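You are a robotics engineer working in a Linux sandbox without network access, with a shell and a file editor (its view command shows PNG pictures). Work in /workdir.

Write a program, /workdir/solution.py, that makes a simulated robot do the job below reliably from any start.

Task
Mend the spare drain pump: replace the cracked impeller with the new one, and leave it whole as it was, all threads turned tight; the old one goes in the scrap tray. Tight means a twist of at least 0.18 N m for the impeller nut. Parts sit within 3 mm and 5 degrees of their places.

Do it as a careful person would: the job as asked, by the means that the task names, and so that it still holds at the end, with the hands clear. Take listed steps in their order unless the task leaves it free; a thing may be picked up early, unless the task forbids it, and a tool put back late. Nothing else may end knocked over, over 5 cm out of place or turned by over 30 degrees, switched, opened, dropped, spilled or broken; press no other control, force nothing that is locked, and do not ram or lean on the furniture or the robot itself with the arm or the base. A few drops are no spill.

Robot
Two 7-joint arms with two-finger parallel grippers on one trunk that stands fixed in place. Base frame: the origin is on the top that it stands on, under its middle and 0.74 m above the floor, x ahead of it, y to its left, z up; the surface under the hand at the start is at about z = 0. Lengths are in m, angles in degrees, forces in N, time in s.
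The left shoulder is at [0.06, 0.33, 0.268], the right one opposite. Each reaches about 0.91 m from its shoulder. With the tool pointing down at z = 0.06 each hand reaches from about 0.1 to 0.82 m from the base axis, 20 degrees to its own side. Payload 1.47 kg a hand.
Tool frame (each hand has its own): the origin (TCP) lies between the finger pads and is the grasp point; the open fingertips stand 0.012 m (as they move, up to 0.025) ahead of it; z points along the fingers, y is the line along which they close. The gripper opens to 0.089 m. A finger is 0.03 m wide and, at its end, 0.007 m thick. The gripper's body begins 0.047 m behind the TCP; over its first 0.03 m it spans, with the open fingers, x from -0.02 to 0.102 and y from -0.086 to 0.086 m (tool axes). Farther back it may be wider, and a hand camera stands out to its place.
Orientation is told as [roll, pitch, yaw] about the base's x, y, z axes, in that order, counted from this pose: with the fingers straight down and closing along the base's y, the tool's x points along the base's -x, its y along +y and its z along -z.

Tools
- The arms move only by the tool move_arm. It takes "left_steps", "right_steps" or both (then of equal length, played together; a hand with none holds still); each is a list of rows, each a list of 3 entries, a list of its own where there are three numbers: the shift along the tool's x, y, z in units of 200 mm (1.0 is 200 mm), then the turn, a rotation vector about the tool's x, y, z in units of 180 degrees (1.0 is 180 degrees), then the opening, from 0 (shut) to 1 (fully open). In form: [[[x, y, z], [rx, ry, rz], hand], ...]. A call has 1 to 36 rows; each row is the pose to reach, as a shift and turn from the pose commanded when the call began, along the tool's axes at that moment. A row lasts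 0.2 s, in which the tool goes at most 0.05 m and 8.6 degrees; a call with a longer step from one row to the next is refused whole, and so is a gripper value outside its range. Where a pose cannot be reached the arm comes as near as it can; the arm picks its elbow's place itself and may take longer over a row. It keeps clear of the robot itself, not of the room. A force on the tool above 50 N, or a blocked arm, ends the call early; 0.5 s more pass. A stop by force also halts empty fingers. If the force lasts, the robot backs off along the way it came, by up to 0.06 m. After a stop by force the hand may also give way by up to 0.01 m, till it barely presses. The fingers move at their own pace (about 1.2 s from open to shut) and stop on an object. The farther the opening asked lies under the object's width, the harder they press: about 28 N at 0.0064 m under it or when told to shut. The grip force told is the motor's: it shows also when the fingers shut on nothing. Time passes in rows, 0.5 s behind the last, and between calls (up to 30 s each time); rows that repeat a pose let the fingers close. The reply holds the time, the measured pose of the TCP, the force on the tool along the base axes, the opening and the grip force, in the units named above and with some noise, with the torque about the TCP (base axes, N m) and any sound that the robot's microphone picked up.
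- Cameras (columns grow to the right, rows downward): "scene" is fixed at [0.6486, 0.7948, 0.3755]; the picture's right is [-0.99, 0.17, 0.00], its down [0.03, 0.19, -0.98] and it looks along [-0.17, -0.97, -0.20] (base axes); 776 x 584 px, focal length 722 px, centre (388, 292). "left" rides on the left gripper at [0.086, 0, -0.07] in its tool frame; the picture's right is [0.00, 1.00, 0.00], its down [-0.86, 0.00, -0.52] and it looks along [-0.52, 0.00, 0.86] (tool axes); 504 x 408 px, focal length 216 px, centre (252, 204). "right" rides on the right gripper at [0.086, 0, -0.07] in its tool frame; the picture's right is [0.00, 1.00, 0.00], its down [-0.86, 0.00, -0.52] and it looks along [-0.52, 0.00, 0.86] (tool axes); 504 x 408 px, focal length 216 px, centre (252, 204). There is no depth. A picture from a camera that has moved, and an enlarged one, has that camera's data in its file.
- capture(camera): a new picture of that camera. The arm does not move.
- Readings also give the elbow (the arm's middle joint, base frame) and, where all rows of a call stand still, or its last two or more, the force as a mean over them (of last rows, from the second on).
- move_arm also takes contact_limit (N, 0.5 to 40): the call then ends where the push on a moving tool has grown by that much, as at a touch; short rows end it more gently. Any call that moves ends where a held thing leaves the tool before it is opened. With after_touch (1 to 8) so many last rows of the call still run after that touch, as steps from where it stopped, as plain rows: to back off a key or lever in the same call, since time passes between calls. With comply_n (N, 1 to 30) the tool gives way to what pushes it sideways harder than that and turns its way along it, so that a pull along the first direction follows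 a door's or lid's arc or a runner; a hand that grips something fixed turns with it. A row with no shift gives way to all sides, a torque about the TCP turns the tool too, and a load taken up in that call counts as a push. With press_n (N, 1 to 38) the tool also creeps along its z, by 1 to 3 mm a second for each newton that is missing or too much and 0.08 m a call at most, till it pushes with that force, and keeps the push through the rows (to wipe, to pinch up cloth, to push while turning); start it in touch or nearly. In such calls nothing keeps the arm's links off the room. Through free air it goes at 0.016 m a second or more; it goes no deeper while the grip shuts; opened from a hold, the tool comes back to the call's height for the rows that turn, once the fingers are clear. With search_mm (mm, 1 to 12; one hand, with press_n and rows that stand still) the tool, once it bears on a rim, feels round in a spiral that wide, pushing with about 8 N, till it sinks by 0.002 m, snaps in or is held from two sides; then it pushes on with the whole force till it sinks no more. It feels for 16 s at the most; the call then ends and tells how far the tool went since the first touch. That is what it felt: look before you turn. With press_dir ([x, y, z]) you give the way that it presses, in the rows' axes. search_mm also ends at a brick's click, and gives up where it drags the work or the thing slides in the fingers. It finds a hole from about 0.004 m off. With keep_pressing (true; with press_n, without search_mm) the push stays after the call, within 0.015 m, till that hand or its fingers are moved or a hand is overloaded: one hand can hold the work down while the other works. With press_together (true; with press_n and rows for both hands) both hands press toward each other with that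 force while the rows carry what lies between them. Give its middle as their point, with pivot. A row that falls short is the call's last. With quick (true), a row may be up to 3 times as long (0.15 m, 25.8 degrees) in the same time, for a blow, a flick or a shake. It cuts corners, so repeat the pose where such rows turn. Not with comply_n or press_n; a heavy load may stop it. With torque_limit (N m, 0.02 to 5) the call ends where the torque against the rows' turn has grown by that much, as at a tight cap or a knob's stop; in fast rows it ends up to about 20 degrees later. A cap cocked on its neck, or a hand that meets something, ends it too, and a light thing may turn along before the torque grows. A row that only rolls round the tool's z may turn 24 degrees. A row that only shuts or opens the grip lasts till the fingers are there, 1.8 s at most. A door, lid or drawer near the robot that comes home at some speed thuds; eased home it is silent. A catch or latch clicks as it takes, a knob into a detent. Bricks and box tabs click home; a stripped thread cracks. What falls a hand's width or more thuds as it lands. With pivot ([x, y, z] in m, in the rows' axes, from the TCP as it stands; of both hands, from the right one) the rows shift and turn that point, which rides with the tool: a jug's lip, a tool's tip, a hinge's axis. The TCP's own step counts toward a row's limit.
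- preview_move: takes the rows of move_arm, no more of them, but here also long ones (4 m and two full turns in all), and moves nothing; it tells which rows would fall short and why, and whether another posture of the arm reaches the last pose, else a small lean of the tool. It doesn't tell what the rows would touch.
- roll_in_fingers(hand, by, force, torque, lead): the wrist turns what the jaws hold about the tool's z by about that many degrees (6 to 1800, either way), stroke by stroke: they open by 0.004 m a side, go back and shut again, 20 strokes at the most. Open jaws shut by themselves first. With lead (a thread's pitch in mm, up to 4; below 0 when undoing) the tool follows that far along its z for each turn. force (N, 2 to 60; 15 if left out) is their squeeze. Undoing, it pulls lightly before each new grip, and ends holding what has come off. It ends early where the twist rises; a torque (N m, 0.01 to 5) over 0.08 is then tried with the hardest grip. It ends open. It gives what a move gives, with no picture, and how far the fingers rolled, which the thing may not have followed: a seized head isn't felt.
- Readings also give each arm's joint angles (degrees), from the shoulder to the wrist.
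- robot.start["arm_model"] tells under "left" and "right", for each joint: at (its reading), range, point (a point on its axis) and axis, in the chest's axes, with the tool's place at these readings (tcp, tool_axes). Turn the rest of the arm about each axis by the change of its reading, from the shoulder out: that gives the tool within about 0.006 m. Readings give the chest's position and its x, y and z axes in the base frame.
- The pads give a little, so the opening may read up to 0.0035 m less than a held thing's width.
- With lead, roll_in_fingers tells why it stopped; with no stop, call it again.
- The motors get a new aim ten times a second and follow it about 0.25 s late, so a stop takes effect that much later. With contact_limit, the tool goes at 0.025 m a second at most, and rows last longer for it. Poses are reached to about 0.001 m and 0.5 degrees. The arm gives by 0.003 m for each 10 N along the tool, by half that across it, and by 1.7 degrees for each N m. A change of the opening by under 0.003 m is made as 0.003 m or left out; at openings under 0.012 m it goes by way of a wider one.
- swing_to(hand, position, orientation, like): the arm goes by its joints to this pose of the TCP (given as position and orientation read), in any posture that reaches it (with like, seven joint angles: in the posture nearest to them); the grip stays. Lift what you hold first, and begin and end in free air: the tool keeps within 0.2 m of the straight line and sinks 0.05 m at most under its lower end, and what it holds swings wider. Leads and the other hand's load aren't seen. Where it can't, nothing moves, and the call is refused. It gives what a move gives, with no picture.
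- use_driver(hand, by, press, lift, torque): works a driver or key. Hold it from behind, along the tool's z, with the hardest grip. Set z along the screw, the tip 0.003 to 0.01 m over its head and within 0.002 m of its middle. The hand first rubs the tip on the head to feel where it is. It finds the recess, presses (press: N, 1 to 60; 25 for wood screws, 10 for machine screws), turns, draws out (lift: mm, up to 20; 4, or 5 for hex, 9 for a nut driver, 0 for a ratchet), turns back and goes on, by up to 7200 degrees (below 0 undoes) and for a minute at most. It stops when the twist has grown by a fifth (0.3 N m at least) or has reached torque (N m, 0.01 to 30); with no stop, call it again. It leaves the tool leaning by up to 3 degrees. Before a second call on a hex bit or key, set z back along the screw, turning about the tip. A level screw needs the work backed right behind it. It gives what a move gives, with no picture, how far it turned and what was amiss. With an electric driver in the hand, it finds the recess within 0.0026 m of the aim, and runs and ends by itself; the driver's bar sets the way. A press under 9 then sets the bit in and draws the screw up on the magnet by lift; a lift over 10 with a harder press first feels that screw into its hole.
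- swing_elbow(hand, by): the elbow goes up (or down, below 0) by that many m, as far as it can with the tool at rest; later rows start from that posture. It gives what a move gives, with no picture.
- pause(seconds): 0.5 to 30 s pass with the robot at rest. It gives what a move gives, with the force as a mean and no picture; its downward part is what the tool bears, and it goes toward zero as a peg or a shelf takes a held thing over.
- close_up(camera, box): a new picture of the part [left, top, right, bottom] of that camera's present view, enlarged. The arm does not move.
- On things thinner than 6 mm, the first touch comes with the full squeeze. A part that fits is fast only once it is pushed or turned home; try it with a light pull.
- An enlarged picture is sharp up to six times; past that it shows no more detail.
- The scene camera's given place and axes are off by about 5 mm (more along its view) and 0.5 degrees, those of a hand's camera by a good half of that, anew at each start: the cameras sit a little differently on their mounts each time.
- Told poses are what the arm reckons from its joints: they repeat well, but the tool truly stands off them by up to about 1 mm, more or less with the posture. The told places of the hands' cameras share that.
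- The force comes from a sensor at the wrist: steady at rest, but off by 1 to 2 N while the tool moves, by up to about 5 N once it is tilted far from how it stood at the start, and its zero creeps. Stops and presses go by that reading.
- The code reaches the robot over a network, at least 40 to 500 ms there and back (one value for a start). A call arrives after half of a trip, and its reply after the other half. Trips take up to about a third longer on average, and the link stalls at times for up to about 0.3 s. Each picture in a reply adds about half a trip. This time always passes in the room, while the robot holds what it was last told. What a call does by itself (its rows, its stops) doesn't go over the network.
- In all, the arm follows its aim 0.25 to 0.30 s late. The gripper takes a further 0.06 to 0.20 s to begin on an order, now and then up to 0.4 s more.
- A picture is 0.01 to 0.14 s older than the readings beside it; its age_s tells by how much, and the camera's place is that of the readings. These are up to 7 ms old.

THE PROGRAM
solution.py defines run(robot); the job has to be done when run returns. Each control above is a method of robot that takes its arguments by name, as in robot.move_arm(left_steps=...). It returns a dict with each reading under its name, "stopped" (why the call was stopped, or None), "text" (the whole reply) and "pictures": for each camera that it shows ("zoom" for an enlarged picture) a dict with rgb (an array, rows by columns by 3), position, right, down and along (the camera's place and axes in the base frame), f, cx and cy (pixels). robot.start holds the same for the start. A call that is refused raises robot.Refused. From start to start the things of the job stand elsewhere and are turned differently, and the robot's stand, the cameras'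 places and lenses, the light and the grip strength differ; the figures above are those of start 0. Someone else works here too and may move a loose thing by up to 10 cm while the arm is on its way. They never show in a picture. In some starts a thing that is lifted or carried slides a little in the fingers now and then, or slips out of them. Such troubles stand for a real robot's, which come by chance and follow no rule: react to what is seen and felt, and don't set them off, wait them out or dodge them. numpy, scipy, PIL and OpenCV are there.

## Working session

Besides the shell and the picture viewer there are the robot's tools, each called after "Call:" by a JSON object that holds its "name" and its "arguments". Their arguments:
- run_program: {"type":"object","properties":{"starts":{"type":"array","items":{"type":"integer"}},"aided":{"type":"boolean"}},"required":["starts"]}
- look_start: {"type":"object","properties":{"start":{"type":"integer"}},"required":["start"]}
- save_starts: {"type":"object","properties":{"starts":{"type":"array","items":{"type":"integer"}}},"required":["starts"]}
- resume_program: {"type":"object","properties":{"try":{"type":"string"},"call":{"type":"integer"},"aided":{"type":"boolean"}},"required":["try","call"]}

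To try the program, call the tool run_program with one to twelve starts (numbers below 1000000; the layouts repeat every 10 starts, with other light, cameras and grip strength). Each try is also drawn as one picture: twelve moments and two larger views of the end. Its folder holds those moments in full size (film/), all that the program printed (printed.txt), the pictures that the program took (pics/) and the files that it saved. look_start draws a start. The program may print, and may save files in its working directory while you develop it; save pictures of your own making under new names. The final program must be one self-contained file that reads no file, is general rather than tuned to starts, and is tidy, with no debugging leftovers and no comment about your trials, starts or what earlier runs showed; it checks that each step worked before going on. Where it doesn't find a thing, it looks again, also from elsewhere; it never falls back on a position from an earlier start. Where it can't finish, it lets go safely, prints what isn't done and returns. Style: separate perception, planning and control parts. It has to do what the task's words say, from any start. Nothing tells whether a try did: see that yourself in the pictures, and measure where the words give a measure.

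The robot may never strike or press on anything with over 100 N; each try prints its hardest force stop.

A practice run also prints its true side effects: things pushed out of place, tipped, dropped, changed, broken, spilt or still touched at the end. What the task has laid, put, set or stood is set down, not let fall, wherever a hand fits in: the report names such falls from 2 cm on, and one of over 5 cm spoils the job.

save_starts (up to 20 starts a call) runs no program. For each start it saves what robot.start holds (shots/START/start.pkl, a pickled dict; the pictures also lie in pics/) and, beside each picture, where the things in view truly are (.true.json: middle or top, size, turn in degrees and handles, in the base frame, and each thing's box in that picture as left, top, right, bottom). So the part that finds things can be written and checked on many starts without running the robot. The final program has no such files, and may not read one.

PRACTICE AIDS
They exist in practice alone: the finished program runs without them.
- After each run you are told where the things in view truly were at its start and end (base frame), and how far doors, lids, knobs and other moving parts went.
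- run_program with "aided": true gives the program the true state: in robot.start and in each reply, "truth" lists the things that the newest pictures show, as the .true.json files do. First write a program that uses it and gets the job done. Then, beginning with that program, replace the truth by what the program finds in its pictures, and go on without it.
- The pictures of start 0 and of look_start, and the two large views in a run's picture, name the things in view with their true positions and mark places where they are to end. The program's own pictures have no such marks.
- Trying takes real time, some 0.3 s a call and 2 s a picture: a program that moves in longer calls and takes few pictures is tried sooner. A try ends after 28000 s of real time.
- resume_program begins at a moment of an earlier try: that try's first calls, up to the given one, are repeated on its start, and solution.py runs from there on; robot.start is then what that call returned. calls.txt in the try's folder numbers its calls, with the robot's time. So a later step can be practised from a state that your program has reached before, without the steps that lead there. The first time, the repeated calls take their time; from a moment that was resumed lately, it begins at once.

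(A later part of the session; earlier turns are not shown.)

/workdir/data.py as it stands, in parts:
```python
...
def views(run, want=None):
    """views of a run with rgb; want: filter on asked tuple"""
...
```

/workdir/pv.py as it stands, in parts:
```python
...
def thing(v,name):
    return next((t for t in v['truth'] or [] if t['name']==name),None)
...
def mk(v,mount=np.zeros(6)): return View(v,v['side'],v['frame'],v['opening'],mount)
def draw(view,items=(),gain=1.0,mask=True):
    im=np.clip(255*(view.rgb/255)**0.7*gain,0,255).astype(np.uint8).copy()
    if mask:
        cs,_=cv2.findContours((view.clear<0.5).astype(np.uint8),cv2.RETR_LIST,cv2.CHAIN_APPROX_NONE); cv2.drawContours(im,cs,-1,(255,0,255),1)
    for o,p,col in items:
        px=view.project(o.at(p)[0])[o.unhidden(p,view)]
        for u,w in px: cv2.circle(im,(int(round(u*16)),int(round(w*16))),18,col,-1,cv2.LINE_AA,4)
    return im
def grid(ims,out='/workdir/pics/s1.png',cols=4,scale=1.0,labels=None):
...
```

```bash
cd /workdir; cat src/e_job.py
```

```text
# ======================================================================================
# Control: the job
# ======================================================================================

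OTHER_LOOKOUTS = np.array([[0.30, 0.26, 0.45, 0.0, 0.0], [0.42, 0.14, 0.45, 0.0, 0.0]])
STROKE = 240.0
STUD_TOP = 0.159
THREAD_LENGTH = 0.0065
TRIES = 5


class Job:
    def __init__(self, robot):
        self.robot = robot
        self.arms = {side: Arm(robot, side) for side in SHOULDERS}
        self.bench = Bench()
        self.eyes = Eyes(self.bench)
        self.arm = self.planner = self.hold = None
        self.lost_at = {}

    # ---- looking

    def look(self, place=None, radius=None, arm=None):
        arm = arm or self.arm
        picture = arm.picture(place, radius)
        return self.eyes.view(picture, arm.side, arm.frame(), arm.width)

    def look_at(self, part, place):
        return self.look(place[:3] + UP * part.height / 2, 1.15 * part.radius + 0.016)

    def look_round(self, arm):
        views = [self.look(arm=arm)]
        angle = -np.copysign(90.0, arm.read("joint angles")[6])
        for _ in range(3):
            try:
                arm.roll_wrist(angle)
            except self.robot.Refused:
                break
            views.append(self.look(arm=arm))
        return views

    def survey(self):
        """Find the things, from other places too if need be; choose the arm nearer to the pump and park the other."""
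        views = []
        for lookout in (None, *OTHER_LOOKOUTS):
            for side, arm in self.arms.items():
                if lookout is not None:
                    arm.go(for_side(lookout, side))
                views += self.look_round(arm)
            if self.eyes.survey(views):
                break
        else:
            raise Trouble("the pump, the tray or the new impeller is nowhere to be seen")
        self.bench.places.update({part: self.seat(part) for part in (STRAINER, PLATE, NUT, OLD_IMPELLER)})
        side = min(SHOULDERS, key=lambda side: np.linalg.norm(SHOULDERS[side] - self.bench.pump[:2]))
        self.arms[OTHER[side]].swing(for_side(PARKED, OTHER[side]), PARKED_JOINTS)
        self.arm, self.planner = self.arms[side], Planner(self.bench, side)

    def sight_pump(self, part):
        """Look at the uppermost part from all sides: that gives the pump's axis and the camera's true place."""
        place, views = self.seat(part), []
        easy = self.planner.easy_yaw(place)
        for offset, height in ((135, 0.11), (45, 0.07), (-45, 0.11), (-135, 0.07)):
            self.travel([self.planner.grasp(part, place, easy + offset * HANDEDNESS[self.arm.side])], height, FULL_OPENING)
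            views.append(self.look(place[:3] + UP * 0.02, 0.095))
        self.eyes.sight_pump(part, views)

    def search(self, part):
        """Look for a part: from where the hand is, from above its last place, then all over the bench."""
        last = self.lost_at[part] = self.bench.places.pop(part, self.lost_at.get(part))
        for pose in [None, *self.planner.lookouts(last)]:
            if pose is not None:
                try:
                    self.travel([pose], 0.0, FULL_OPENING)
                except Trouble:
                    continue
            for guess in self.eyes.suspects(part, self.look())[:3]:
                place = self.eyes.measure(part, self.look_at(part, guess), guess)
                if place is not None:
                    self.bench.places[part] = place
                    return
        raise Trouble(f"the {part.name} is nowhere to be seen")

    # ---- handling

    def travel(self, poses, above=HOVER, opening=None):
        """Go by a clear way to just above the first of the poses that the arm can get to; gives that pose."""
        for pose in poses[:12]:
            ways = self.planner.routes(self.arm.pose, backed(pose, above), opening or self.arm.width, self.hold)
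            way = next((way for way in islice(ways, 3) if self.arm.can_reach([*way, pose])), None)
            if way:
                break
        else:
            self.arm.raise_elbow()
            raise Trouble("no fitting pose is in reach")
        done = self.arm.go(way[0], *([opening] if opening and opening != self.arm.opening else []), *way[1:])
        self.check_grip()
        self.arm.raise_elbow()
        if not done:
            raise Trouble("the hand did not get through")
        self.arm.tare()
        return pose

    def check_grip(self):
        if self.hold and self.arm.has_let_go(self.hold.part.width):
            part = self.hold.part
            self.lost_at[part], self.hold = self.hold.place_at(self.arm.pose), None
            self.arm.go(FULL_OPENING, moved(self.arm.pose, z=0.04))
            raise Lost(f"the {part.name} slipped from the fingers")

    def approach(self, part):
        """Hover over a part and see exactly where it lies; gives the pose that takes it."""
        for _ in range(TRIES):
            if part not in self.bench.places:
                self.search(part)
            place = self.bench.places[part]
            pose = self.travel(self.planner.grasps(part, place), opening=FULL_OPENING)
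            seen = self.eyes.measure(part, self.look_at(part, place), place)
            if seen is None:
                self.search(part)
                continue
            self.bench.places[part] = seen
            if self.is_seated(part):
                seen[:3] = self.seat(part)[:3]
            elif self.is_on_stud(part):
                seen[:2] = self.bench.pump[:2]
            if np.linalg.norm(seen[:3] - place[:3]) < 0.01:
                return self.planner.grasp(part, seen, *pose[3:])
        raise Trouble(f"the {part.name} can't be made out")

    def grip(self, part):
        pose = self.approach(part)
        clear = self.arm.go(backed(pose, 0.04), part.width + 0.022, backed(pose, 0.024)) \
            and self.arm.go(pose, step=SLOW, contact_limit=5)
        if clear:
            self.arm.go(0.0)
        if not clear or abs(self.arm.width - part.width) > 0.003:
            self.arm.go(part.width + 0.022, backed(self.arm.pose, HOVER))
            raise Trouble(f"the fingers missed the {part.name}")
        self.hold = Hold.of(part, self.bench.places.pop(part), pose)

    def lift(self, height=0.04):
        if self.arm.go(moved(self.arm.pose, z=0.016), step=SLOW):
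            self.arm.go(backed(self.arm.pose, height - 0.016))
        self.check_grip()

    def inspect(self):
        """See how the part sits in the fingers by now."""
        place = self.hold.place_at(self.arm.pose)
        hold = self.eyes.in_hand(self.hold, self.look_at(self.hold.part, place))
        if hold is None:
            self.arm.feel()
            self.check_grip()
            return False
        self.hold = hold
        return True

    def lower(self, goal, step=SLOW, beyond=0.004):
        """Go down to a pose and a little beyond, till something is felt; gives the height that is left."""
        self.arm.go(moved(goal, z=-beyond), step=step, contact_limit=4)
        self.check_grip()
        return self.arm.pose[2] - goal[2]

    def release(self, place):
        self.arm.relax()
        part, self.hold = self.hold.part, None
        self.bench.places[part] = place
        self.arm.go(part.width + 0.022, backed(self.arm.pose, HOVER))

    def set_down(self, poses):
        """Stand the held part down by the first of the poses that is in reach and where it comes to rest."""
        for _ in range(3):
            goal = self.travel(poses)
            place = self.hold.place_at(goal)
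            if self.inspect():
                goal = self.hold.pose_at(place, goal[3])
            self.arm.go(backed(goal, 0.018))
            if abs(self.lower(goal, beyond=0.01)) < 0.007:
                return self.release(np.append(self.hold.place_at(self.arm.pose)[:2], place[2:]))
            self.lift(HOVER)
            poses = [other for other in poses if np.linalg.norm(other[:2] - goal[:2]) > 0.02]
        raise Trouble(f"there is no place for the {self.hold.part.name}")

    def set_aside(self):
        self.set_down(self.planner.spots(self.hold))

    def seat(self, part):
        return np.array([*self.bench.pump[:2], part.seat, self.bench.pump[3]])

    def is_seated(self, part):
        place = self.bench.places.get(part)
        return place is not None and np.linalg.norm(place[:3] - self.seat(part)[:3]) < 0.004

    def is_on_stud(self, part):
        place = self.bench.places[part]
        return part is NUT and self.bench.in_pump(place) and np.linalg.norm(place[:2] - self.bench.pump[:2]) < 0.004

    def take(self, part):
        """Have a part in the hand, clear of what it stood on."""
        if self.hold:
            return
        self.grip(part)
        if part is NUT and np.linalg.norm(self.arm.pose[:2] - self.bench.pump[:2]) < 0.004:
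            self.undo_nut()
        self.lift()
        self.inspect()

    def find(self, part):
        """Where a part is, unless it is in the hand."""
        if not self.hold and part not in self.bench.places:
            self.search(part)
        return self.bench.places.get(part)

    def remove(self, part):
        """Have a part off the pump, standing on the bare top."""
        place = self.find(part)
        if place is None or place[2] > 0.002:
            self.take(part)
            self.set_aside()

    def seating_poses(self, part, height):
        """Poses that hold the part over its seat, turned so that it fits."""
        if part is NUT:
            return [self.hold.pose_at(self.seat(part)[:3] + UP * height, self.planner.easy_yaw(self.bench.pump) + STROKE / 2)]
        pose = self.planner.eased(self.hold.pose_for(self.seat(part) + [0, 0, height, 0]), part.period)
        other = np.copysign(part.period, self.planner.easy_yaw(pose) - pose[3])
        return [pose, self.hold.pose_for(self.hold.place_at(pose) + [0, 0, 0, other])]

    def bring(self, part):
        """Have a part level in the hand, just over the pump; gives the pose that seats it."""
        height = max(STUD_TOP, 0.168 * (part is STRAINER)) + 0.008 - part.seat
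        for _ in range(TRIES):
            self.take(part)
            if self.hold.is_square():
                pose = self.travel(self.seating_poses(part, height), 0.025)
                if self.inspect() and self.hold.is_square():
                    pose = min(self.seating_poses(part, height), key=lambda other: abs(other[3] - pose[3]))
                    self.arm.go(pose)
                    return moved(pose, z=-height)
            self.set_aside()
        raise Trouble(f"the {part.name} won't sit square in the fingers")

    def feel_round(self, goal):
        """Feel for the opening under the part; gives the goal, shifted to where the part has got."""
        self.arm.go(self.arm.pose, press_n=8, search_mm=4)
        self.check_grip()
        position, axes = self.arm.frame()
        middle = position + axes @ self.hold.offset
        pose = self.hold.pose_at(middle, self.arm.measured()[3])
        self.arm.go(pose, step=CREEP, angle=1.0)
        return moved(pose, z=goal[2] - pose[2])

    def wiggle(self, goal, swing):
        """Turn the part to and fro under a light push; gives the goal, turned as the part ends."""
        place = self.hold.place_at(self.arm.pose)
        turns = [self.hold.pose_for(place + [0, 0, 0, k * swing]) for k in (0, 1, -1, 0)]
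        self.arm.go(*turns, angle=1.0, press_n=6, torque_limit=0.15)
        self.check_grip()
        return moved(self.arm.pose, z=goal[2] - self.arm.pose[2])

    def ease_in(self, goal, slack=0.004):
        """Lower a part to its seat, turning it to and fro or feeling round where it catches."""
        for swing in (5, 0, 10, 0):
            if self.lower(goal, CREEP) < slack:
                return
            goal = self.wiggle(goal, swing) if swing else self.feel_round(goal)
        if self.lower(goal, CREEP) > slack:
            self.put_by(f"the {self.hold.part.name} does not go in")

    def put_by(self, reason):
        """Give up this try: the part is stood aside, to be taken afresh."""
        self.arm.relax()
        self.lift(HOVER)
        self.set_aside()
        raise Trouble(reason)

    def leave_seated(self, part):
        """Let go of a part and see that it sits in its place."""
        seat = self.seat(part)
        self.release(seat)
        for _ in range(2):
            seen = self.eyes.measure(part, self.look_at(part, seat), seat)
            if seen is not None:
                self.bench.places[part] = seen
                break
            self.arm.go(moved(self.arm.pose, z=0.02, yaw=np.copysign(70, self.planner.easy_yaw(seat) - self.arm.pose[3])))
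        if not self.is_seated(part):
            raise Trouble(f"the {part.name} does not sit in its place")
        self.bench.places[part] = seat

    # ---- the nut

    def regrip(self, pose):
        self.arm.go(NUT.width + 0.009, moved(pose, yaw=self.arm.pose[3] - pose[3]), pose, 0.0)
        self.check_grip()

    def is_nut_held_down(self, pose, turn_by=0.0):
        """Pull lightly on the nut, turning it meanwhile if need be; true if the thread holds it."""
        pulled = moved(pose, z=0.0027)
        self.arm.go(pulled, moved(pulled, yaw=turn_by))
        self.check_grip()
        return self.arm.force[2] < -2.5

    def undo_nut(self):
        pose, easy = self.arm.pose, self.planner.easy_yaw(self.bench.pump)
        for _ in range(18):
            angle = easy + STROKE / 2 - pose[3]
            if not self.is_nut_held_down(pose, angle) and self.arm.go(moved(self.arm.pose, z=0.006), step=CREEP, contact_limit=5):
                return
            pose = moved(pose, z=THREAD_PITCH * angle / 360, yaw=angle - STROKE)
            self.regrip(pose)
        self.release(self.seat(NUT))
        raise Trouble("the nut does not come off")

    def start_nut(self):
        """Set the nut on the stud and turn it till the thread holds it."""
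        goal = moved(self.bring(NUT), z=THREAD_LENGTH)
        for count in range(3):
            if self.lower(goal, CREEP) > 0.002 or count:
                goal = self.feel_round(goal)
            place = self.hold.place_at(moved(self.arm.pose, z=-0.0018))
            self.arm.go(*[self.hold.pose_for(place - [0, 0, 0, angle]) for angle in np.linspace(0, STROKE, 33)], torque_limit=0.2)
            if self.is_nut_held_down(np.append(self.arm.measured()[:3], self.arm.pose[3:])):
                return
            self.arm.go(moved(goal, z=0.008, yaw=self.arm.pose[3] - goal[3]), moved(goal, z=0.008))
        self.put_by("the nut does not take the thread")

    def run_down_nut(self):
        """Turn the nut down the stud, stroke by stroke, till it is tight; gives the turns that it took."""
        start = moved(self.planner.grasp(NUT, self.seat(NUT), self.planner.easy_yaw(self.bench.pump) + STROKE / 2), z=0.001)
        self.hold, turned = Hold.of(NUT, self.seat(NUT), start), STROKE
        while turned < 12 * 360:
            self.regrip(start)
            free = self.arm.go(moved(start, z=-0.0016), moved(start, z=-0.0016, yaw=-STROKE), torque_limit=0.2)
            turned += max(start[3] - self.arm.pose[3], 30)
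            if (not free or self.arm.twist > 0.06 or turned > 6 * 360) and self.tighten_nut():
                return turned / 360
        self.release(self.seat(NUT))
        raise Trouble("the nut does not get tight")

    def tighten_nut(self):
        """Turn on in small steps; true once the nut has taken the twist, false if it still runs free."""
        most = 0.0
        for count in range(12):
            self.arm.go(moved(self.arm.pose, yaw=-3), angle=1.5)
            most = max(most, self.arm.twist)
            if most > 1.6 * TIGHT or (count and most < 0.4 * TIGHT):
                break
        return most > 1.2 * TIGHT

    # ---- the steps

    def sight_strainer(self):
        self.sight_pump(STRAINER)

    def strainer_off(self):
        self.remove(STRAINER)

    def sight_plate(self):
        self.sight_pump(PLATE)

    def plate_off(self):
        self.remove(PLATE)

    def nut_off(self):
        self.remove(NUT)

    def scrap_impeller(self):
        for _ in range(TRIES):
            place = self.find(OLD_IMPELLER)
            if place is not None and self.bench.in_tray(place):
                return
            self.take(OLD_IMPELLER)
            self.travel(self.planner.tray_spots(self.hold), 0.12)
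            self.eyes.find_tray(self.look())
            self.set_down(self.planner.tray_spots(self.hold))
            self.search(OLD_IMPELLER)
        raise Trouble("the cracked impeller is not in the tray")

    def fit(self, part):
        self.ease_in(self.bring(part))
        self.arm.go(self.arm.pose, 0.0, 0.0, press_n=8)
        self.leave_seated(part)

    def fit_impeller(self):
        self.fit(NEW_IMPELLER)

    def fit_nut(self):
        self.start_nut()
        turns = self.run_down_nut()
        self.leave_seated(NUT)
        if turns < 4:
            raise Trouble("the nut got tight too soon")

    def fit_plate(self):
        self.fit(PLATE)

    def fit_strainer(self):
        goal = self.bring(STRAINER)
        self.arm.heard = ""
        self.ease_in(goal)
        for push in (22, 30, 38):
            self.arm.go(self.arm.pose, *[0.0] * 5, press_n=push)
            if "snap" in self.arm.heard:
                break
        else:
            self.arm.go(moved(self.arm.pose, z=-46 * GIVE[2]), step=CREEP * 8)
        self.leave_seated(STRAINER)
        if "snap" not in self.arm.heard:
            raise Trouble("the strainer has not snapped home")

    def withdraw(self):
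        """Put down whatever is still held, and take the hand up out of the way."""
        if self.hold:
            self.set_aside()
        if self.arm:
            self.arm.go(moved(self.arm.pose, z=max(CEILING - self.arm.pose[2], 0)), FULL_OPENING)

    def steps(self):
        return [("find the things", self.survey),
                ("find the pump's axis", self.sight_strainer),
                ("take off the strainer", self.strainer_off),
                ("find the plate's tab", self.sight_plate),
                ("take off the inlet plate", self.plate_off),
                ("take off the nut", self.nut_off),
                ("put the cracked impeller in the scrap tray", self.scrap_impeller),
                ("fit the new impeller", self.fit_impeller),
                ("tighten the nut", self.fit_nut),
                ("put back the inlet plate", self.fit_plate),
                ("put back the strainer", self.fit_strainer)]

    def attempt(self, step):
        """Try a step till it works; false if it won't."""
        for _ in range(TRIES):
            try:
                step()
                return True
            except (Trouble, self.robot.Refused) as trouble:
                print(f"Trouble: {trouble}.")
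        return False


def run(robot):
    job = Job(robot)
    steps = job.steps()
    while steps and job.attempt(steps[0][1]):
        steps.pop(0)
    job.attempt(job.withdraw)
    print("Not done: " + "; ".join(name for name, _ in steps) + "." if steps else "The pump is mended.")
```

```bash
cd /workdir; cat dev_log.py dev_eyes.py dev_drop.py pv.py lg.py ed.py; ls runs | tail -40
```

```text
# ---------------------------------------------------------------- development only
import pickle as _pickle, time as _time, sys as _sys
np.set_printoptions(precision=4, suppress=True, linewidth=200)


class Logged:
    def __init__(s, robot):
        s._r = robot; s.start = robot.start; s.Refused = robot.Refused; s.n = 0; s.truth = robot.start.get('truth'); s.time = 0

    def __getattr__(s, name):
        f = getattr(s._r, name)
        def call(**kw):
            fr = _sys._getframe(1); who = []
            while fr and len(who) < 3:
                if fr.f_code.co_name not in ('go', 'attempt', 'run', '_run', '<listcomp>', 'picture', 'look', 'look_at', 'wrapped', '<module>'): who.append(fr.f_code.co_name)
                fr = fr.f_back
            who = '<'.join(who[:3])
            try:
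                r = f(**kw)
            except s.Refused as e:
                print('   REFUSED', name, who, str(e)[:200]); raise
            s.n += 1
            if r.get('pictures'):
                s.truth = r.get('truth')
                for p in r['pictures'].values(): p['truth'] = r.get('truth'); p['n'] = s.n
                return r
            if name == 'preview_move':
                if 'every row' not in r['text']: print(f'{s.n:3d} preview', r['text'][:230].replace('\n', ' '))
                return r
            hands = [kw['hand']] if 'hand' in kw else [h for h in ('left', 'right') if h + '_steps' in kw]
            extra = [l[:150] for l in r['text'].split('\n') if not l.startswith(('left_', 'right_', 'chest', 'time_s', 'stopped in', 'stops so', 'truth')) and 'joints allow' not in l]
            opts = {k: v for k, v in kw.items() if not k.endswith('_steps') and k not in ('hand', 'position', 'orientation', 'like', 'by')}
            for h in hands:
                print(f"{s.n:3d} {r.get('time_s')} {h[0]} {who}", len(kw.get(h + '_steps', [])), *[f'{k[:7]}={v}' for k, v in opts.items()],
                      'p', *r[h + '_position'], 'o', *r[h + '_orientation'], 'F', *r[h + '_wrist_force'], 'Tz', r[h + '_ft_torque'][2], 'w', r[h + '_opening'], 'g', r[h + '_finger_force'],
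                      'q', *[round(a) for a in r[h + '_joint angles']], 'ez', round(r[h + '_elbow'][2], 2), '|', (r['stopped'] or '')[:110], *extra)
            s.time = r.get('time_s')
            return r
        return call


_VIEWS = []
_plain_run = run
_plain_attempt = Job.attempt


def _attempt(self, step):
    print(f'=== {step.__name__} call {self.robot.n} t {self.robot.time}')
    return _plain_attempt(self, step)


Job.attempt = _attempt


def run(robot):
    import io, contextlib, traceback
    buf = io.StringIO(); logged = Logged(robot)
    try:
        with contextlib.redirect_stdout(buf):
            try:
                _plain_run(logged)
            except Exception:
                traceback.print_exc(file=buf); print('Trouble: CRASH', traceback.format_exc()[-300:])
    finally:
        _pickle.dump(_VIEWS, open('views.pkl', 'wb'))
        open('log.txt', 'w').write(buf.getvalue())
        step = last = n = ''
        for line in buf.getvalue().split('\n'):
            if line.startswith('==='): step = line.split()[1]
            if line[:4].strip().isdigit(): n = line.split()[0]
            if line.startswith(('Trouble', 'Not done', 'The pump', '!!')) and line != last: print(step, n, line[:330]); last = line

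NAMES = {STRAINER: 'pump strainer', PLATE: 'inlet plate', NUT: 'impeller nut', OLD_IMPELLER: 'cracked impeller', NEW_IMPELLER: 'new impeller'}
_Eyes, _best_of, _SUP = Eyes, best_of, [0]


def best_of(votes, least):
    _SUP[0] = round(max([v[0] for v in votes] + [0]), 2)
    return _best_of(votes, least)


def _true(part, view):
    t = next((t for t in view.rec.get('truth') or [] if t['name'] == NAMES[part]), None)
    if t is None: return None
    p = np.array([*t['centre'][:2], sum(t['foot_top_z']) / 2 - part.height / 2, t['yaw'] - 90.0, t['tilt']])
    if part is PLATE: p[:2] -= 0.0045 * heading(p[3])
    return p


def _cmp(part, view, p):
    t = _true(part, view)
    if t is None or p is None: return f'true {t}'
    return f'err {np.round((p[:3] - t[:3]) * 1000, 1)} {wrap(p[3] - t[3], part.period):.1f} tilt {t[4]}'


class Eyes(_Eyes):
    def view(s, picture, side, frame, opening):
        v = super().view(picture, side, frame, opening)
        v.rec = {k: x for k, x in picture.items() if k != 'rgb'}
        v.rec.update(side=side, frame=frame, opening=opening, asked=[], mount=s.mounts[side].copy()); _VIEWS.append(v.rec)
        return v

    def survey(s, views):
        for v in views: v.rec['asked'].append(('survey',))
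        ok = super().survey(views); b = s.bench
        print('      bench', ok, b.pump, b.tray, b.leaflet, b.places.get(NEW_IMPELLER))
        return ok

    def find_tray(s, view):
        view.rec['asked'].append(('tray',)); super().find_tray(view); print('      tray', s.bench.tray, _SUP)

    def sight_pump(s, part, views):
        for v in views: v.rec['asked'].append(('sight', part.name))
        super().sight_pump(part, views)
        print('      sight', s.bench.pump, s.mounts[views[0].side], _cmp(part, views[0], s.bench.places[part]))

    def suspects(s, part, view):
        view.rec['asked'].append(('locate', part.name, None)); view.rec['bench'] = _pickle.dumps({k: v for k, v in vars(s.bench).items() if k not in ('room', 'places')})
        r = super().suspects(part, view); print('      suspects', part.name, *r[:3], 'true', _true(part, view)); return r

    def measure(s, part, view, guess):
        view.rec['asked'].append(('measure', part.name, guess.copy()))
        p = super().measure(part, view, guess); print('      measure', part.name, p, _SUP, _cmp(part, view, p)); return p

    def in_hand(s, hold, view):
        view.rec['asked'].append(('in_hand', hold.part.name, hold.offset, hold.yaw, hold.lean))
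        h = super().in_hand(hold, view)
        p = h and np.append(view.frame[0] + view.frame[1] @ h.offset, h.yaw + bearing(view.frame[1][:, 1]) - 90)
        print('      hold', *([h.offset, round(h.yaw, 1), round(h.lean, 1), 'change', h.offset - hold.offset, round(h.yaw - hold.yaw, 1)] if h else [None]), _SUP, _cmp(hold.part, view, p))
        return h

# ---- practice only: let each part go on its way, and photograph where it lands
def _drop(job, part):
    rng = job.rng
    job.take(part)
    hold, arm = job.hold, job.arm
    goal = (job.planner.tray_spots(hold) if part is OLD_IMPELLER else job.seating_poses(part, 0.042) if part is NEW_IMPELLER else job.planner.spots(hold))[0]
    way = next(job.planner.routes(arm.pose, backed(goal, HOVER), arm.width, hold))
    fast = rng.random() < 0.5
    steps = arm.steps(way, step=FAST if fast else 0.02)
    d = np.array([np.linalg.norm(p[:2] - job.bench.pump[:2]) for p, _ in steps])
    want = rng.uniform(0.0, 0.17)
    k = int(np.argmin(np.abs(d - want)))
    steps = [(p, o if i <= k else part.width + 0.03) for i, (p, o) in enumerate(steps) if i <= k + 5 and p[2] >= min(steps[k][0][2], steps[i - 1][0][2] if i <= k else 9) - 0.02 or i <= k]
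    for lot in arm.calls(steps):
        arm.take_in(job.robot.move_arm(**{f"{arm.side}_steps": arm.rows(lot)}), lot, False)
    job.hold = None
    arm.go(FULL_OPENING, moved(arm.pose, z=0.04))
    t = None
    for pose in [None, *job.planner.lookouts(steps[k][0])[:3], *job.planner.lookouts(None)[3::3]]:
        if pose is not None:
            if t is not None and pose[2] > 0.35: break
            try: job.travel([pose], 0.0, FULL_OPENING)
            except Trouble: continue
        v = job.look(); v.rec['asked'].append(('locate', part.name, None))
        v.rec['bench'] = _pickle.dumps({k: v for k, v in vars(job.bench).items() if k not in ('room', 'places')})
        now = next((t for t in v.rec['truth'] if t['name'] == NAMES[part]), None)
        if now:
            t = now; p = np.array([*t['centre'][:2], t['centre'][2] - part.height / 2, 0])
            if np.linalg.norm(p[:3] - v.position) < 0.6: job.look_at(part, p).rec['asked'].append(('far', part.name, p))
    print('!!', part.name[:8], 'fast' if fast else 'slow', f'd {d[k]:.2f} z {steps[k][0][2]:.2f} ->', t and (t['centre'], t['tilt']))
    if t and t['centre'][2] > -0.1:
        job.bench.places[part] = p
        poses = [np.array([*p[:2], t['foot_top_z'][1] + h, job.planner.easy_yaw(p) + o, 0]) for h in (0.07, 0.13, 0.2) for o in (0, 70, -70, 140, -140)]
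        poses = [q for q in poses if job.planner.gaps([q], hand_spheres(FULL_OPENING), job.planner.solids())[0] > 0.012]
        for q in poses[:2]:
            try: job.travel([q], 0.0, FULL_OPENING)
            except Trouble: continue
            job.look_at(part, p).rec['asked'].append(('near', part.name, p))
        if job.bench.in_pump(p):
            if t['tilt'] > 8: raise SystemExit
            job.set_aside() if job.take(part) else job.set_aside()


def _steps(job):
    job.rng = np.random.default_rng(int(job.robot.start['pictures']['scene']['rgb'].sum()))
    def step(part):
        def f():
            if not getattr(job, 'over', 0):
                try: _drop(job, part)
                except SystemExit: job.over = 1
        f.__name__ = part.name.replace(' ', '_'); return ('', f)
    def sight():
        if not getattr(job, 'over', 0): job.sight_plate()
    return [('', job.survey), ('', job.sight_strainer), step(STRAINER), ('', sight), step(PLATE), step(NUT), step(OLD_IMPELLER), step(NEW_IMPELLER)]


Job.steps = _steps
import numpy as np, cv2, data
from PIL import Image
exec(open('/workdir/src/a_common.py').read()); exec(open('/workdir/src/b1_core.py').read())
import os
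if os.path.exists('/workdir/src/b2_eyes.py'): exec(open('/workdir/src/b2_eyes.py').read())
np.set_printoptions(precision=4,suppress=True,linewidth=170)
PARTS={p.name:p for p in (STRAINER,PLATE,NUT,OLD_IMPELLER,NEW_IMPELLER)}
NAMES = {STRAINER: 'pump strainer', PLATE: 'inlet plate', NUT: 'impeller nut', OLD_IMPELLER: 'cracked impeller', NEW_IMPELLER: 'new impeller'}
def thing(v,name):
    return next((t for t in v['truth'] or [] if t['name']==name),None)
def true_place(v,part):
    t=thing(v,NAMES[part])
    if t is None: return None
    p=np.array([*t['centre'][:2], sum(t['foot_top_z'])/2-part.height/2, t['yaw']-90.0])
    if part is PLATE: p[:2]-=0.0045*heading(p[3])
    return p
def mk(v,mount=np.zeros(6)): return View(v,v['side'],v['frame'],v['opening'],mount)
def draw(view,items=(),gain=1.0,mask=True):
    im=np.clip(255*(view.rgb/255)**0.7*gain,0,255).astype(np.uint8).copy()
    if mask:
        cs,_=cv2.findContours((view.clear<0.5).astype(np.uint8),cv2.RETR_LIST,cv2.CHAIN_APPROX_NONE); cv2.drawContours(im,cs,-1,(255,0,255),1)
    for o,p,col in items:
        px=view.project(o.at(p)[0])[o.unhidden(p,view)]
        for u,w in px: cv2.circle(im,(int(round(u*16)),int(round(w*16))),18,col,-1,cv2.LINE_AA,4)
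    return im
def grid(ims,out='/workdir/pics/s1.png',cols=4,scale=1.0,labels=None):
    ims=[cv2.resize(i,None,fx=scale,fy=scale,interpolation=cv2.INTER_AREA) for i in ims]
    h=max(i.shape[0] for i in ims); w=max(i.shape[1] for i in ims)
    S=np.zeros((h*((len(ims)+cols-1)//cols),w*cols,3),np.uint8)
    for k,i in enumerate(ims):
        if labels: cv2.putText(i,labels[k],(3,13),0,0.42,(255,255,0),1,cv2.LINE_AA)
        S[k//cols*h:k//cols*h+i.shape[0],k%cols*w:k%cols*w+i.shape[1]]=i
    Image.fromarray(S).save(out)
import sys,re
# lg.py run first last [width] : compact log between call numbers
d,a,b=sys.argv[1],int(sys.argv[2]),int(sys.argv[3]); w=int(sys.argv[4]) if len(sys.argv)>4 else 170
n=0
for l in open(f'/workdir/runs/{d}/log.txt'):
    m=re.match(r'\s*(\d+) ',l)
    if m: n=int(m.group(1))
    if a<=n<=b:
        l=l.rstrip()
        if 'raise_elbow' in l and len(sys.argv)<6: continue
        if len(sys.argv)<6: l=re.sub(r' q [-0-9 ]* ez [0-9.]*','',l)
        l=re.sub(r'stopped in row (\d+) \(\w+ hand\): (the force on the tool changed|the torque|the held|it sank|.{40}).*?(  heard.*| the \w+ tool went.*)?$',lambda m:f'STOP{m.group(1)} '+{'the force on the tool changed':'touch','the torque':'torque','the held':'LEFT'}.get(m.group(2),m.group(2))+(m.group(3) or ''),l)
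        l=re.sub(r'<\S+','',l,count=1).replace('hand would fall short','short').replace('the arm would meet','meets').replace('no clear posture reaches the last pose from here','none')
        print(l[:w])
def edit(path, *pairs):
    s=open(path).read()
    for p in pairs:
        if len(p)==2:
            assert p[0] in s, p[0][:70]
            s=s.replace(p[0],p[1],1)
        else:
            i=s.index(p[0]); j=s.index(p[1],i) if p[1] else len(s); s=s[:i]+p[2]+s[j:]
    open(path,'w').write(s)
022_start10
022_start11
023_start22
023_start24
023_start25
023_start26
023_start27
023_start28
023_start29
023_start30
023_start31
023_start32
023_start33
023_start34
024_start35
024_start40
025_start41
025_start42
025_start43
025_start44
025_start45
025_start46
025_start47
025_start48
025_start49
025_start50
026_start51
026_start60
027_start52
027_start53
027_start54
027_start55
027_start56
027_start57
027_start58
027_start59
027_start61
027_start62
027_start64
027_start70
```

```bash
cd /workdir; cat data.py t18.py t12.py t15.py t10.py; cat runs/027_start5*/printed.txt runs/027_start6*/printed.txt runs/027_start7*/printed.txt runs/026*/printed.txt | cut -c1-150 | head -80
```

```text
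import pickle, glob, json, os, numpy as np
from PIL import Image
def runs(): return sorted(d for d in glob.glob('/workdir/runs/*') if os.path.exists(d+'/views.pkl') and os.path.getsize(d+'/views.pkl')>3000)
def views(run, want=None):
    """views of a run with rgb; want: filter on asked tuple"""
    run = run if run.startswith('/') else '/workdir/runs/'+run
    V=pickle.load(open(run+'/views.pkl','rb'))
    files=sorted(f for f in glob.glob(run+'/pics/*.png') if not os.path.basename(f).startswith('000'))
    assert len(files)==len(V),(run,len(files),len(V))
    out=[]
    for v,f in zip(V,files):
        v['file']=f; v['run']=os.path.basename(run)
        if want is None or any(want(a) for a in v['asked']):
            v['rgb']=np.array(Image.open(f).convert('RGB')); out.append(v)
    return out
from pv import *
import sys,glob,pickle
ims=[];L=[]
for r in sorted(glob.glob('runs/02[67]*')):
    r=os.path.basename(r); seen=set()
    for v in data.views(r,lambda a:a[0]=='near'):
        p=v['asked'][0][1]; t=thing(v,NAMES[PARTS[p]])
        if t and t['tilt']>5 and p not in seen and t['centre'][2]>0: seen.add(p); ims.append(draw(mk(v),mask=False)); L.append(f"{r[-2:]} {p} {t['tilt']} {t['foot_top_z']}")
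print(len(ims)); grid(ims[:30],cols=6,labels=L,scale=0.66)
from pv import *
import time,sys,pickle
ST=pickle.load(open('states.pkl','rb')); M=pickle.load(open('mounts.pkl','rb')); rows={}; bad=[]
for r in data.runs()[4:]:
    name=os.path.basename(r)
    if name not in ST: continue
    V=data.views(r,lambda a:a[0] in sys.argv[1:]); b,mounts=ST[name][-1]; e=Eyes(pickle.loads(b)); e.mounts=mounts
    for v in V:
        a=v['asked'][0]; part=PARTS[a[1]]; view=e.view(v,v['side'],v['frame'],v['opening']); tp=true_place(v,part); t0=time.time(); lean=0
        if a[0]=='measure': p=e.measure(part,view,a[2].copy())
        else:
            p=h=e.in_hand(Hold(part,*a[2:]),view)
            if h: p=np.append(view.frame[0]+view.frame[1]@h.offset,h.yaw+bearing(view.frame[1][:,1])-90); lean=h.lean-a[4]
        s=1
        if tp is not None and thing(v,NAMES[part])['tilt']>90: tp=None
        if p is None or tp is None:
            print(name[-2:],v['file'][-14:],a[:2],'truth',tp,'found',p,round(s,2))
            if tp is not None: bad.append((view,part,tp,name[-2:]+v['file'][-14:]))
            continue
        d=view.frame[1].T@(p[:3]-tp[:3]-M[name][6:]) if a[0]=='in_hand' else p[:3]-tp[:3]-M[name][6:]
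        row=[*d*1000,wrap(p[3]-tp[3],part.period) if part in(PLATE,NEW_IMPELLER) else 0,lean,s,time.time()-t0]
        rows.setdefault((a[0],part.name,'low' if tp[2]<0.1 else 'high'),[]).append(row)
        if np.abs(row[:3]).max()>2.5 or abs(row[3])>2.5 or abs(row[4])>3 or s<0.5: bad.append((view,part,p,name[-2:]+v['file'][-14:])); print(name[-2:],v['file'][-14:],a[:2],np.round(row,1))
for k,R in sorted(rows.items()): R=np.array(R); print(*k,len(R),'mean',R.mean(0).round(2),'sd',R[:,:5].std(0).round(2),'min s',R[:,5].min().round(2))
if bad: grid([draw(v,[(OUTLINES[pt],p,(0,255,0))]) for v,pt,p,_ in bad[:15]],out=f'pics/s_{sys.argv[1]}.png',cols=5,scale=0.78,labels=[b[3] for b in bad[:15]])
from pv import *
import time,sys,pickle
ST=pickle.load(open('states.pkl','rb')); M=pickle.load(open('mounts.pkl','rb')); rows={}; bad=[]
for r in data.runs()[4:][int(sys.argv[1])::2]:
    name=os.path.basename(r)
    if name not in ST: continue
    V=data.views(r,lambda a:a[0] in ('tray','locate')); b,mounts=ST[name][-1]
    for v in V:
        a=v['asked'][0]
        if a[0]=='survey': continue
        e=Eyes(pickle.loads(b)); e.mounts=mounts
        if a[0]=='tray':
            t=thing(v,'scrap tray inside'); old=e.bench.tray.copy(); e.bench.tray=old+[0.05,-0.05,0,0]; e.find_tray(e.view(v,v['side'],v['frame'],v['opening']))
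            print(name[-2:],'tray',np.round((e.bench.tray[:2]-t['top'][:2])*1000),round(wrap(e.bench.tray[3]-t['yaw']+90,180)),end=' | ')
        for part in ([PARTS[a[1]]] if a[0]=='locate' else [STRAINER,PLATE,NUT,NEW_IMPELLER]):
            e.bench.places={p:true_place(v,p) for p in NAMES if p is not part and true_place(v,p) is not None}
            view=e.view(v,v['side'],v['frame'],v['opening']); tp=true_place(v,part); t0=time.time()
            S=e.suspects(part,view); d=[np.linalg.norm(s[:3]-tp[:3]) for s in S] if tp is not None else []
            rank=next((k for k,x in enumerate(d) if x<0.015),None)
            vis=tp is not None and np.isfinite(view.colours(tp[:3]+ring(part.radius,part.height/2,12)[:,:3])[:,0]).mean()
            print(part.name[:6],f'{rank}/{len(S)}',f'v{vis:.1f}',f'{time.time()-t0:.1f}s',end=' | ')
            if rank is None and vis>0.6: bad.append((view,part,tp,name[-2:]+v['file'][-14:]+part.name))
        print(flush=True)
if bad: grid([draw(v,[(OUTLINES[pt],p,(0,255,0))]) for v,pt,p,_ in bad[:12]],out=f'pics/s{sys.argv[1]}.png',cols=4,scale=1,labels=[b[3] for b in bad[:12]])
from pv import *
import time,sys,pickle
M=pickle.load(open('mounts.pkl','rb')); out={}
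for r in data.runs()[4:]:
    V=data.views(r); e=Eyes(Bench()); mkv=lambda v:e.view(v,v['side'],v['frame'],v['opening'])
    assert e.survey([mkv(v) for v in V if v['asked'][0][0]=='survey'])
    s=thing(V[8],'pump strainer'); tp=np.array([*s['centre'][:2],0,s['yaw']-90.]); m=M[os.path.basename(r)]; line=r[-2:]; st=[]
    for part in (STRAINER,PLATE):
        vs=[v for v in V if v['asked'][0]==('sight',part.name)][:4]
        if not vs: continue
        e.sight_pump(part,[mkv(v) for v in vs]); mm=e.mounts[vs[0]['side']]
        line+=f" | ax {np.round((e.bench.pump[:2]-tp[:2]-m[6:8])*1000,1)} {wrap(e.bench.pump[3]-tp[3]):.1f} dm {np.round((mm[:3]-m[:3])*1000,1)}"
        st.append((pickle.dumps(e.bench),dict(e.mounts)))
    out[os.path.basename(r)]=st; print(line,flush=True)
pickle.dump(out,open('states.pkl','wb'))
strainer 58 !! strainer fast d 0.06 z 0.24 -> None
inlet_plate 102 !! inlet pl fast d 0.08 z 0.21 -> None
impeller_nut 151 !! impeller fast d 0.16 z 0.23 -> None
cracked_impeller 181 !! cracked  fast d 0.08 z 0.21 -> None
new_impeller 209 !! new impe slow d 0.16 z 0.27 -> None
withdraw 211 The pump is mended.
strainer 56 !! strainer fast d 0.03 z 0.24 -> ([0.313, 0.138, 0.024], 180)
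inlet_plate 90 Trouble: the inlet plate slipped from the fingers.
inlet_plate 118 !! inlet pl fast d 0.05 z 0.21 -> ([0.227, 0.114, 0.04], 15)
impeller_nut 173 !! impeller fast d 0.04 z 0.23 -> ([0.34, 0.002, 0.013], 90)
cracked_impeller 204 !! cracked  slow d 0.11 z 0.22 -> ([0.186, -0.071, 0.016], 0)
new_impeller 218 Trouble: the fingers missed the new impeller.
new_impeller 246 !! new impe fast d 0.12 z 0.27 -> ([0.093, -0.077, 0.012], 0)
withdraw 255 The pump is mended.
strainer 53 !! strainer fast d 0.00 z 0.24 -> ([0.13, 0.03, 0.169], 0)
inlet_plate 116 !! inlet pl slow d 0.07 z 0.21 -> ([0.277, 0.037, 0.03], 19)
impeller_nut 170 !! impeller fast d 0.00 z 0.23 -> ([0.13, 0.03, 0.163], 0)
cracked_impeller 218 !! cracked  slow d 0.02 z 0.22 -> ([0.148, 0.018, 0.164], 16)
withdraw 227 The pump is mended.
strainer 54 !! strainer fast d 0.13 z 0.24 -> ([0.249, 0.175, 0.024], 180)
inlet_plate 105 !! inlet pl fast d 0.02 z 0.21 -> ([0.157, 0.097, 0.172], 15)
withdraw 115 The pump is mended.
strainer 55 !! strainer fast d 0.18 z 0.24 -> ([0.339, 0.143, 0.024], 0)
inlet_plate 103 !! inlet pl fast d 0.04 z 0.21 -> ([0.292, 0.05, 0.016], 169)
impeller_nut 155 !! impeller slow d 0.15 z 0.23 -> ([0.272, 0.15, 0.039], 0)
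cracked_impeller 191 !! cracked  slow d 0.04 z 0.22 -> ([0.142, 0.025, 0.162], 0)
new_impeller 238 !! new impe slow d 0.10 z 0.27 -> ([0.054, -0.267, -0.005], 86)
withdraw 241 The pump is mended.
strainer 59 !! strainer fast d 0.14 z 0.24 -> None
inlet_plate 103 !! inlet pl fast d 0.02 z 0.21 -> None
impeller_nut 167 Trouble: the impeller nut is nowhere to be seen.
withdraw 397 Not done: ; ; .
strainer 54 !! strainer fast d 0.03 z 0.24 -> ([0.359, 0.0, 0.027], 169)
inlet_plate 100 !! inlet pl slow d 0.09 z 0.21 -> ([0.343, 0.228, 0.013], 0)
impeller_nut 153 !! impeller slow d 0.08 z 0.23 -> ([0.314, -0.076, 0.008], 180)
cracked_impeller 185 !! cracked  fast d 0.00 z 0.22 -> ([0.13, 0.03, 0.137], 0)
new_impeller 232 !! new impe fast d 0.15 z 0.27 -> ([0.101, -0.107, 0.018], 9)
withdraw 241 The pump is mended.
strainer 55 !! strainer fast d 0.03 z 0.24 -> ([0.166, 0.107, 0.171], 6)
inlet_plate 128 !! inlet pl slow d 0.00 z 0.21 -> ([0.126, 0.08, 0.155], 0)
impeller_nut 196 !! impeller slow d 0.17 z 0.23 -> ([0.267, 0.198, 0.008], 0)
cracked_impeller 229 !! cracked  fast d 0.07 z 0.21 -> ([0.171, -0.066, 0.012], 0)
new_impeller 260 !! new impe slow d 0.11 z 0.27 -> ([0.112, -0.076, 0.021], 13)
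withdraw 269 The pump is mended.
strainer 56 !! strainer fast d 0.03 z 0.24 -> ([0.311, 0.246, 0.024], 180)
inlet_plate 104 !! inlet pl fast d 0.05 z 0.21 -> ([0.312, 0.085, 0.013], 180)
impeller_nut 160 !! impeller slow d 0.13 z 0.23 -> None
cracked_impeller 190 !! cracked  fast d 0.07 z 0.21 -> None
new_impeller 219 !! new impe slow d 0.10 z 0.27 -> None
withdraw 221 The pump is mended.
strainer 54 !! strainer fast d 0.09 z 0.24 -> ([0.332, 0.288, 0.024], 180)
inlet_plate 105 !! inlet pl slow d 0.08 z 0.21 -> None
impeller_nut 156 !! impeller fast d 0.04 z 0.23 -> None
cracked_impeller 164 Trouble: the fingers missed the cracked impeller.
withdraw 189 Not done: ; .
strainer 53 !! strainer fast d 0.07 z 0.24 -> ([0.47, 0.199, 0.024], 180)
inlet_plate 99 !! inlet pl slow d 0.03 z 0.21 -> ([0.367, 0.078, 0.013], 180)
impeller_nut 151 !! impeller slow d 0.16 z 0.23 -> ([0.312, 0.106, 0.008], 0)
cracked_impeller 183 !! cracked  slow d 0.12 z 0.22 -> ([0.239, -0.1, 0.018], 9)
new_impeller 215 !! new impe fast d 0.12 z 0.27 -> ([-0.103, -0.145, -0.01], 93)
withdraw 218 The pump is mended.
strainer 51 !! strainer fast d 0.00 z 0.24 -> ([0.42, -0.13, 0.169], 0)
inlet_plate 109 !! inlet pl slow d 0.06 z 0.21 -> None
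impeller_nut 153 !! impeller fast d 0.15 z 0.23 -> ([0.539, -0.234, 0.008], 180)
cracked_impeller 186 !! cracked  fast d 0.08 z 0.21 -> None
new_impeller 210 !! new impe fast d 0.10 z 0.27 -> None
withdraw 212 The pump is mended.
strainer 55 !! strainer slow d 0.12 z 0.24 -> ([0.529, 0.278, 0.024], 180)
inlet_plate 104 !! inlet pl fast d 0.09 z 0.21 -> ([0.236, 0.126, 0.022], 9)
impeller_nut 158 !! impeller fast d 0.08 z 0.23 -> ([0.243, 0.121, 0.013], 90)
cracked_impeller 193 !! cracked  fast d 0.04 z 0.22 -> ([0.255, 0.013, 0.013], 178)
new_impeller 226 !! new impe slow d 0.00 z 0.27 -> ([0.13, 0.08, 0.137], 0)
withdraw 251 The pump is mended.
strainer 36 Trouble: the strainer slipped from the fingers.
strainer 62 !! strainer slow d 0.07 z 0.24 -> None
inlet_plate 98 !! inlet pl fast d 0.11 z 0.21 -> ([0.423, -0.353, 0.021], 151)
impeller_nut 149 !! impeller fast d 0.01 z 0.23 -> ([0.456, -0.139, 0.148], 171)
withdraw 158 The pump is mended.
```

```bash
cd /workdir; cat > t19.py <<'EOF'
from pv import *
import sys,glob,pickle
ims=[];L=[]
for r in ['027_start53','027_start70','027_start58','027_start64','026_start60']:
    for v in data.views(r,lambda a:a[0] in('near','far') and a[1]=='impeller nut'):
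        t=thing(v,'impeller nut')
        ims.append(draw(mk(v),mask=False)); L.append(f"{r[-2:]} {v['asked'][0][0]} {t and t['tilt']} {t and t['yaw']}")
print(len(ims),t); grid(ims[:24],cols=6,labels=L,scale=0.66)
EOF
python3 t19.py
```

```text
30 {'name': 'impeller nut', 'centre': [0.456, -0.139, 0.148], 'size': [0.026, 0.026, 0.015], 'yaw': 43.0, 'tilt': 171, 'foot_top_z': [0.138, 0.159]}
```

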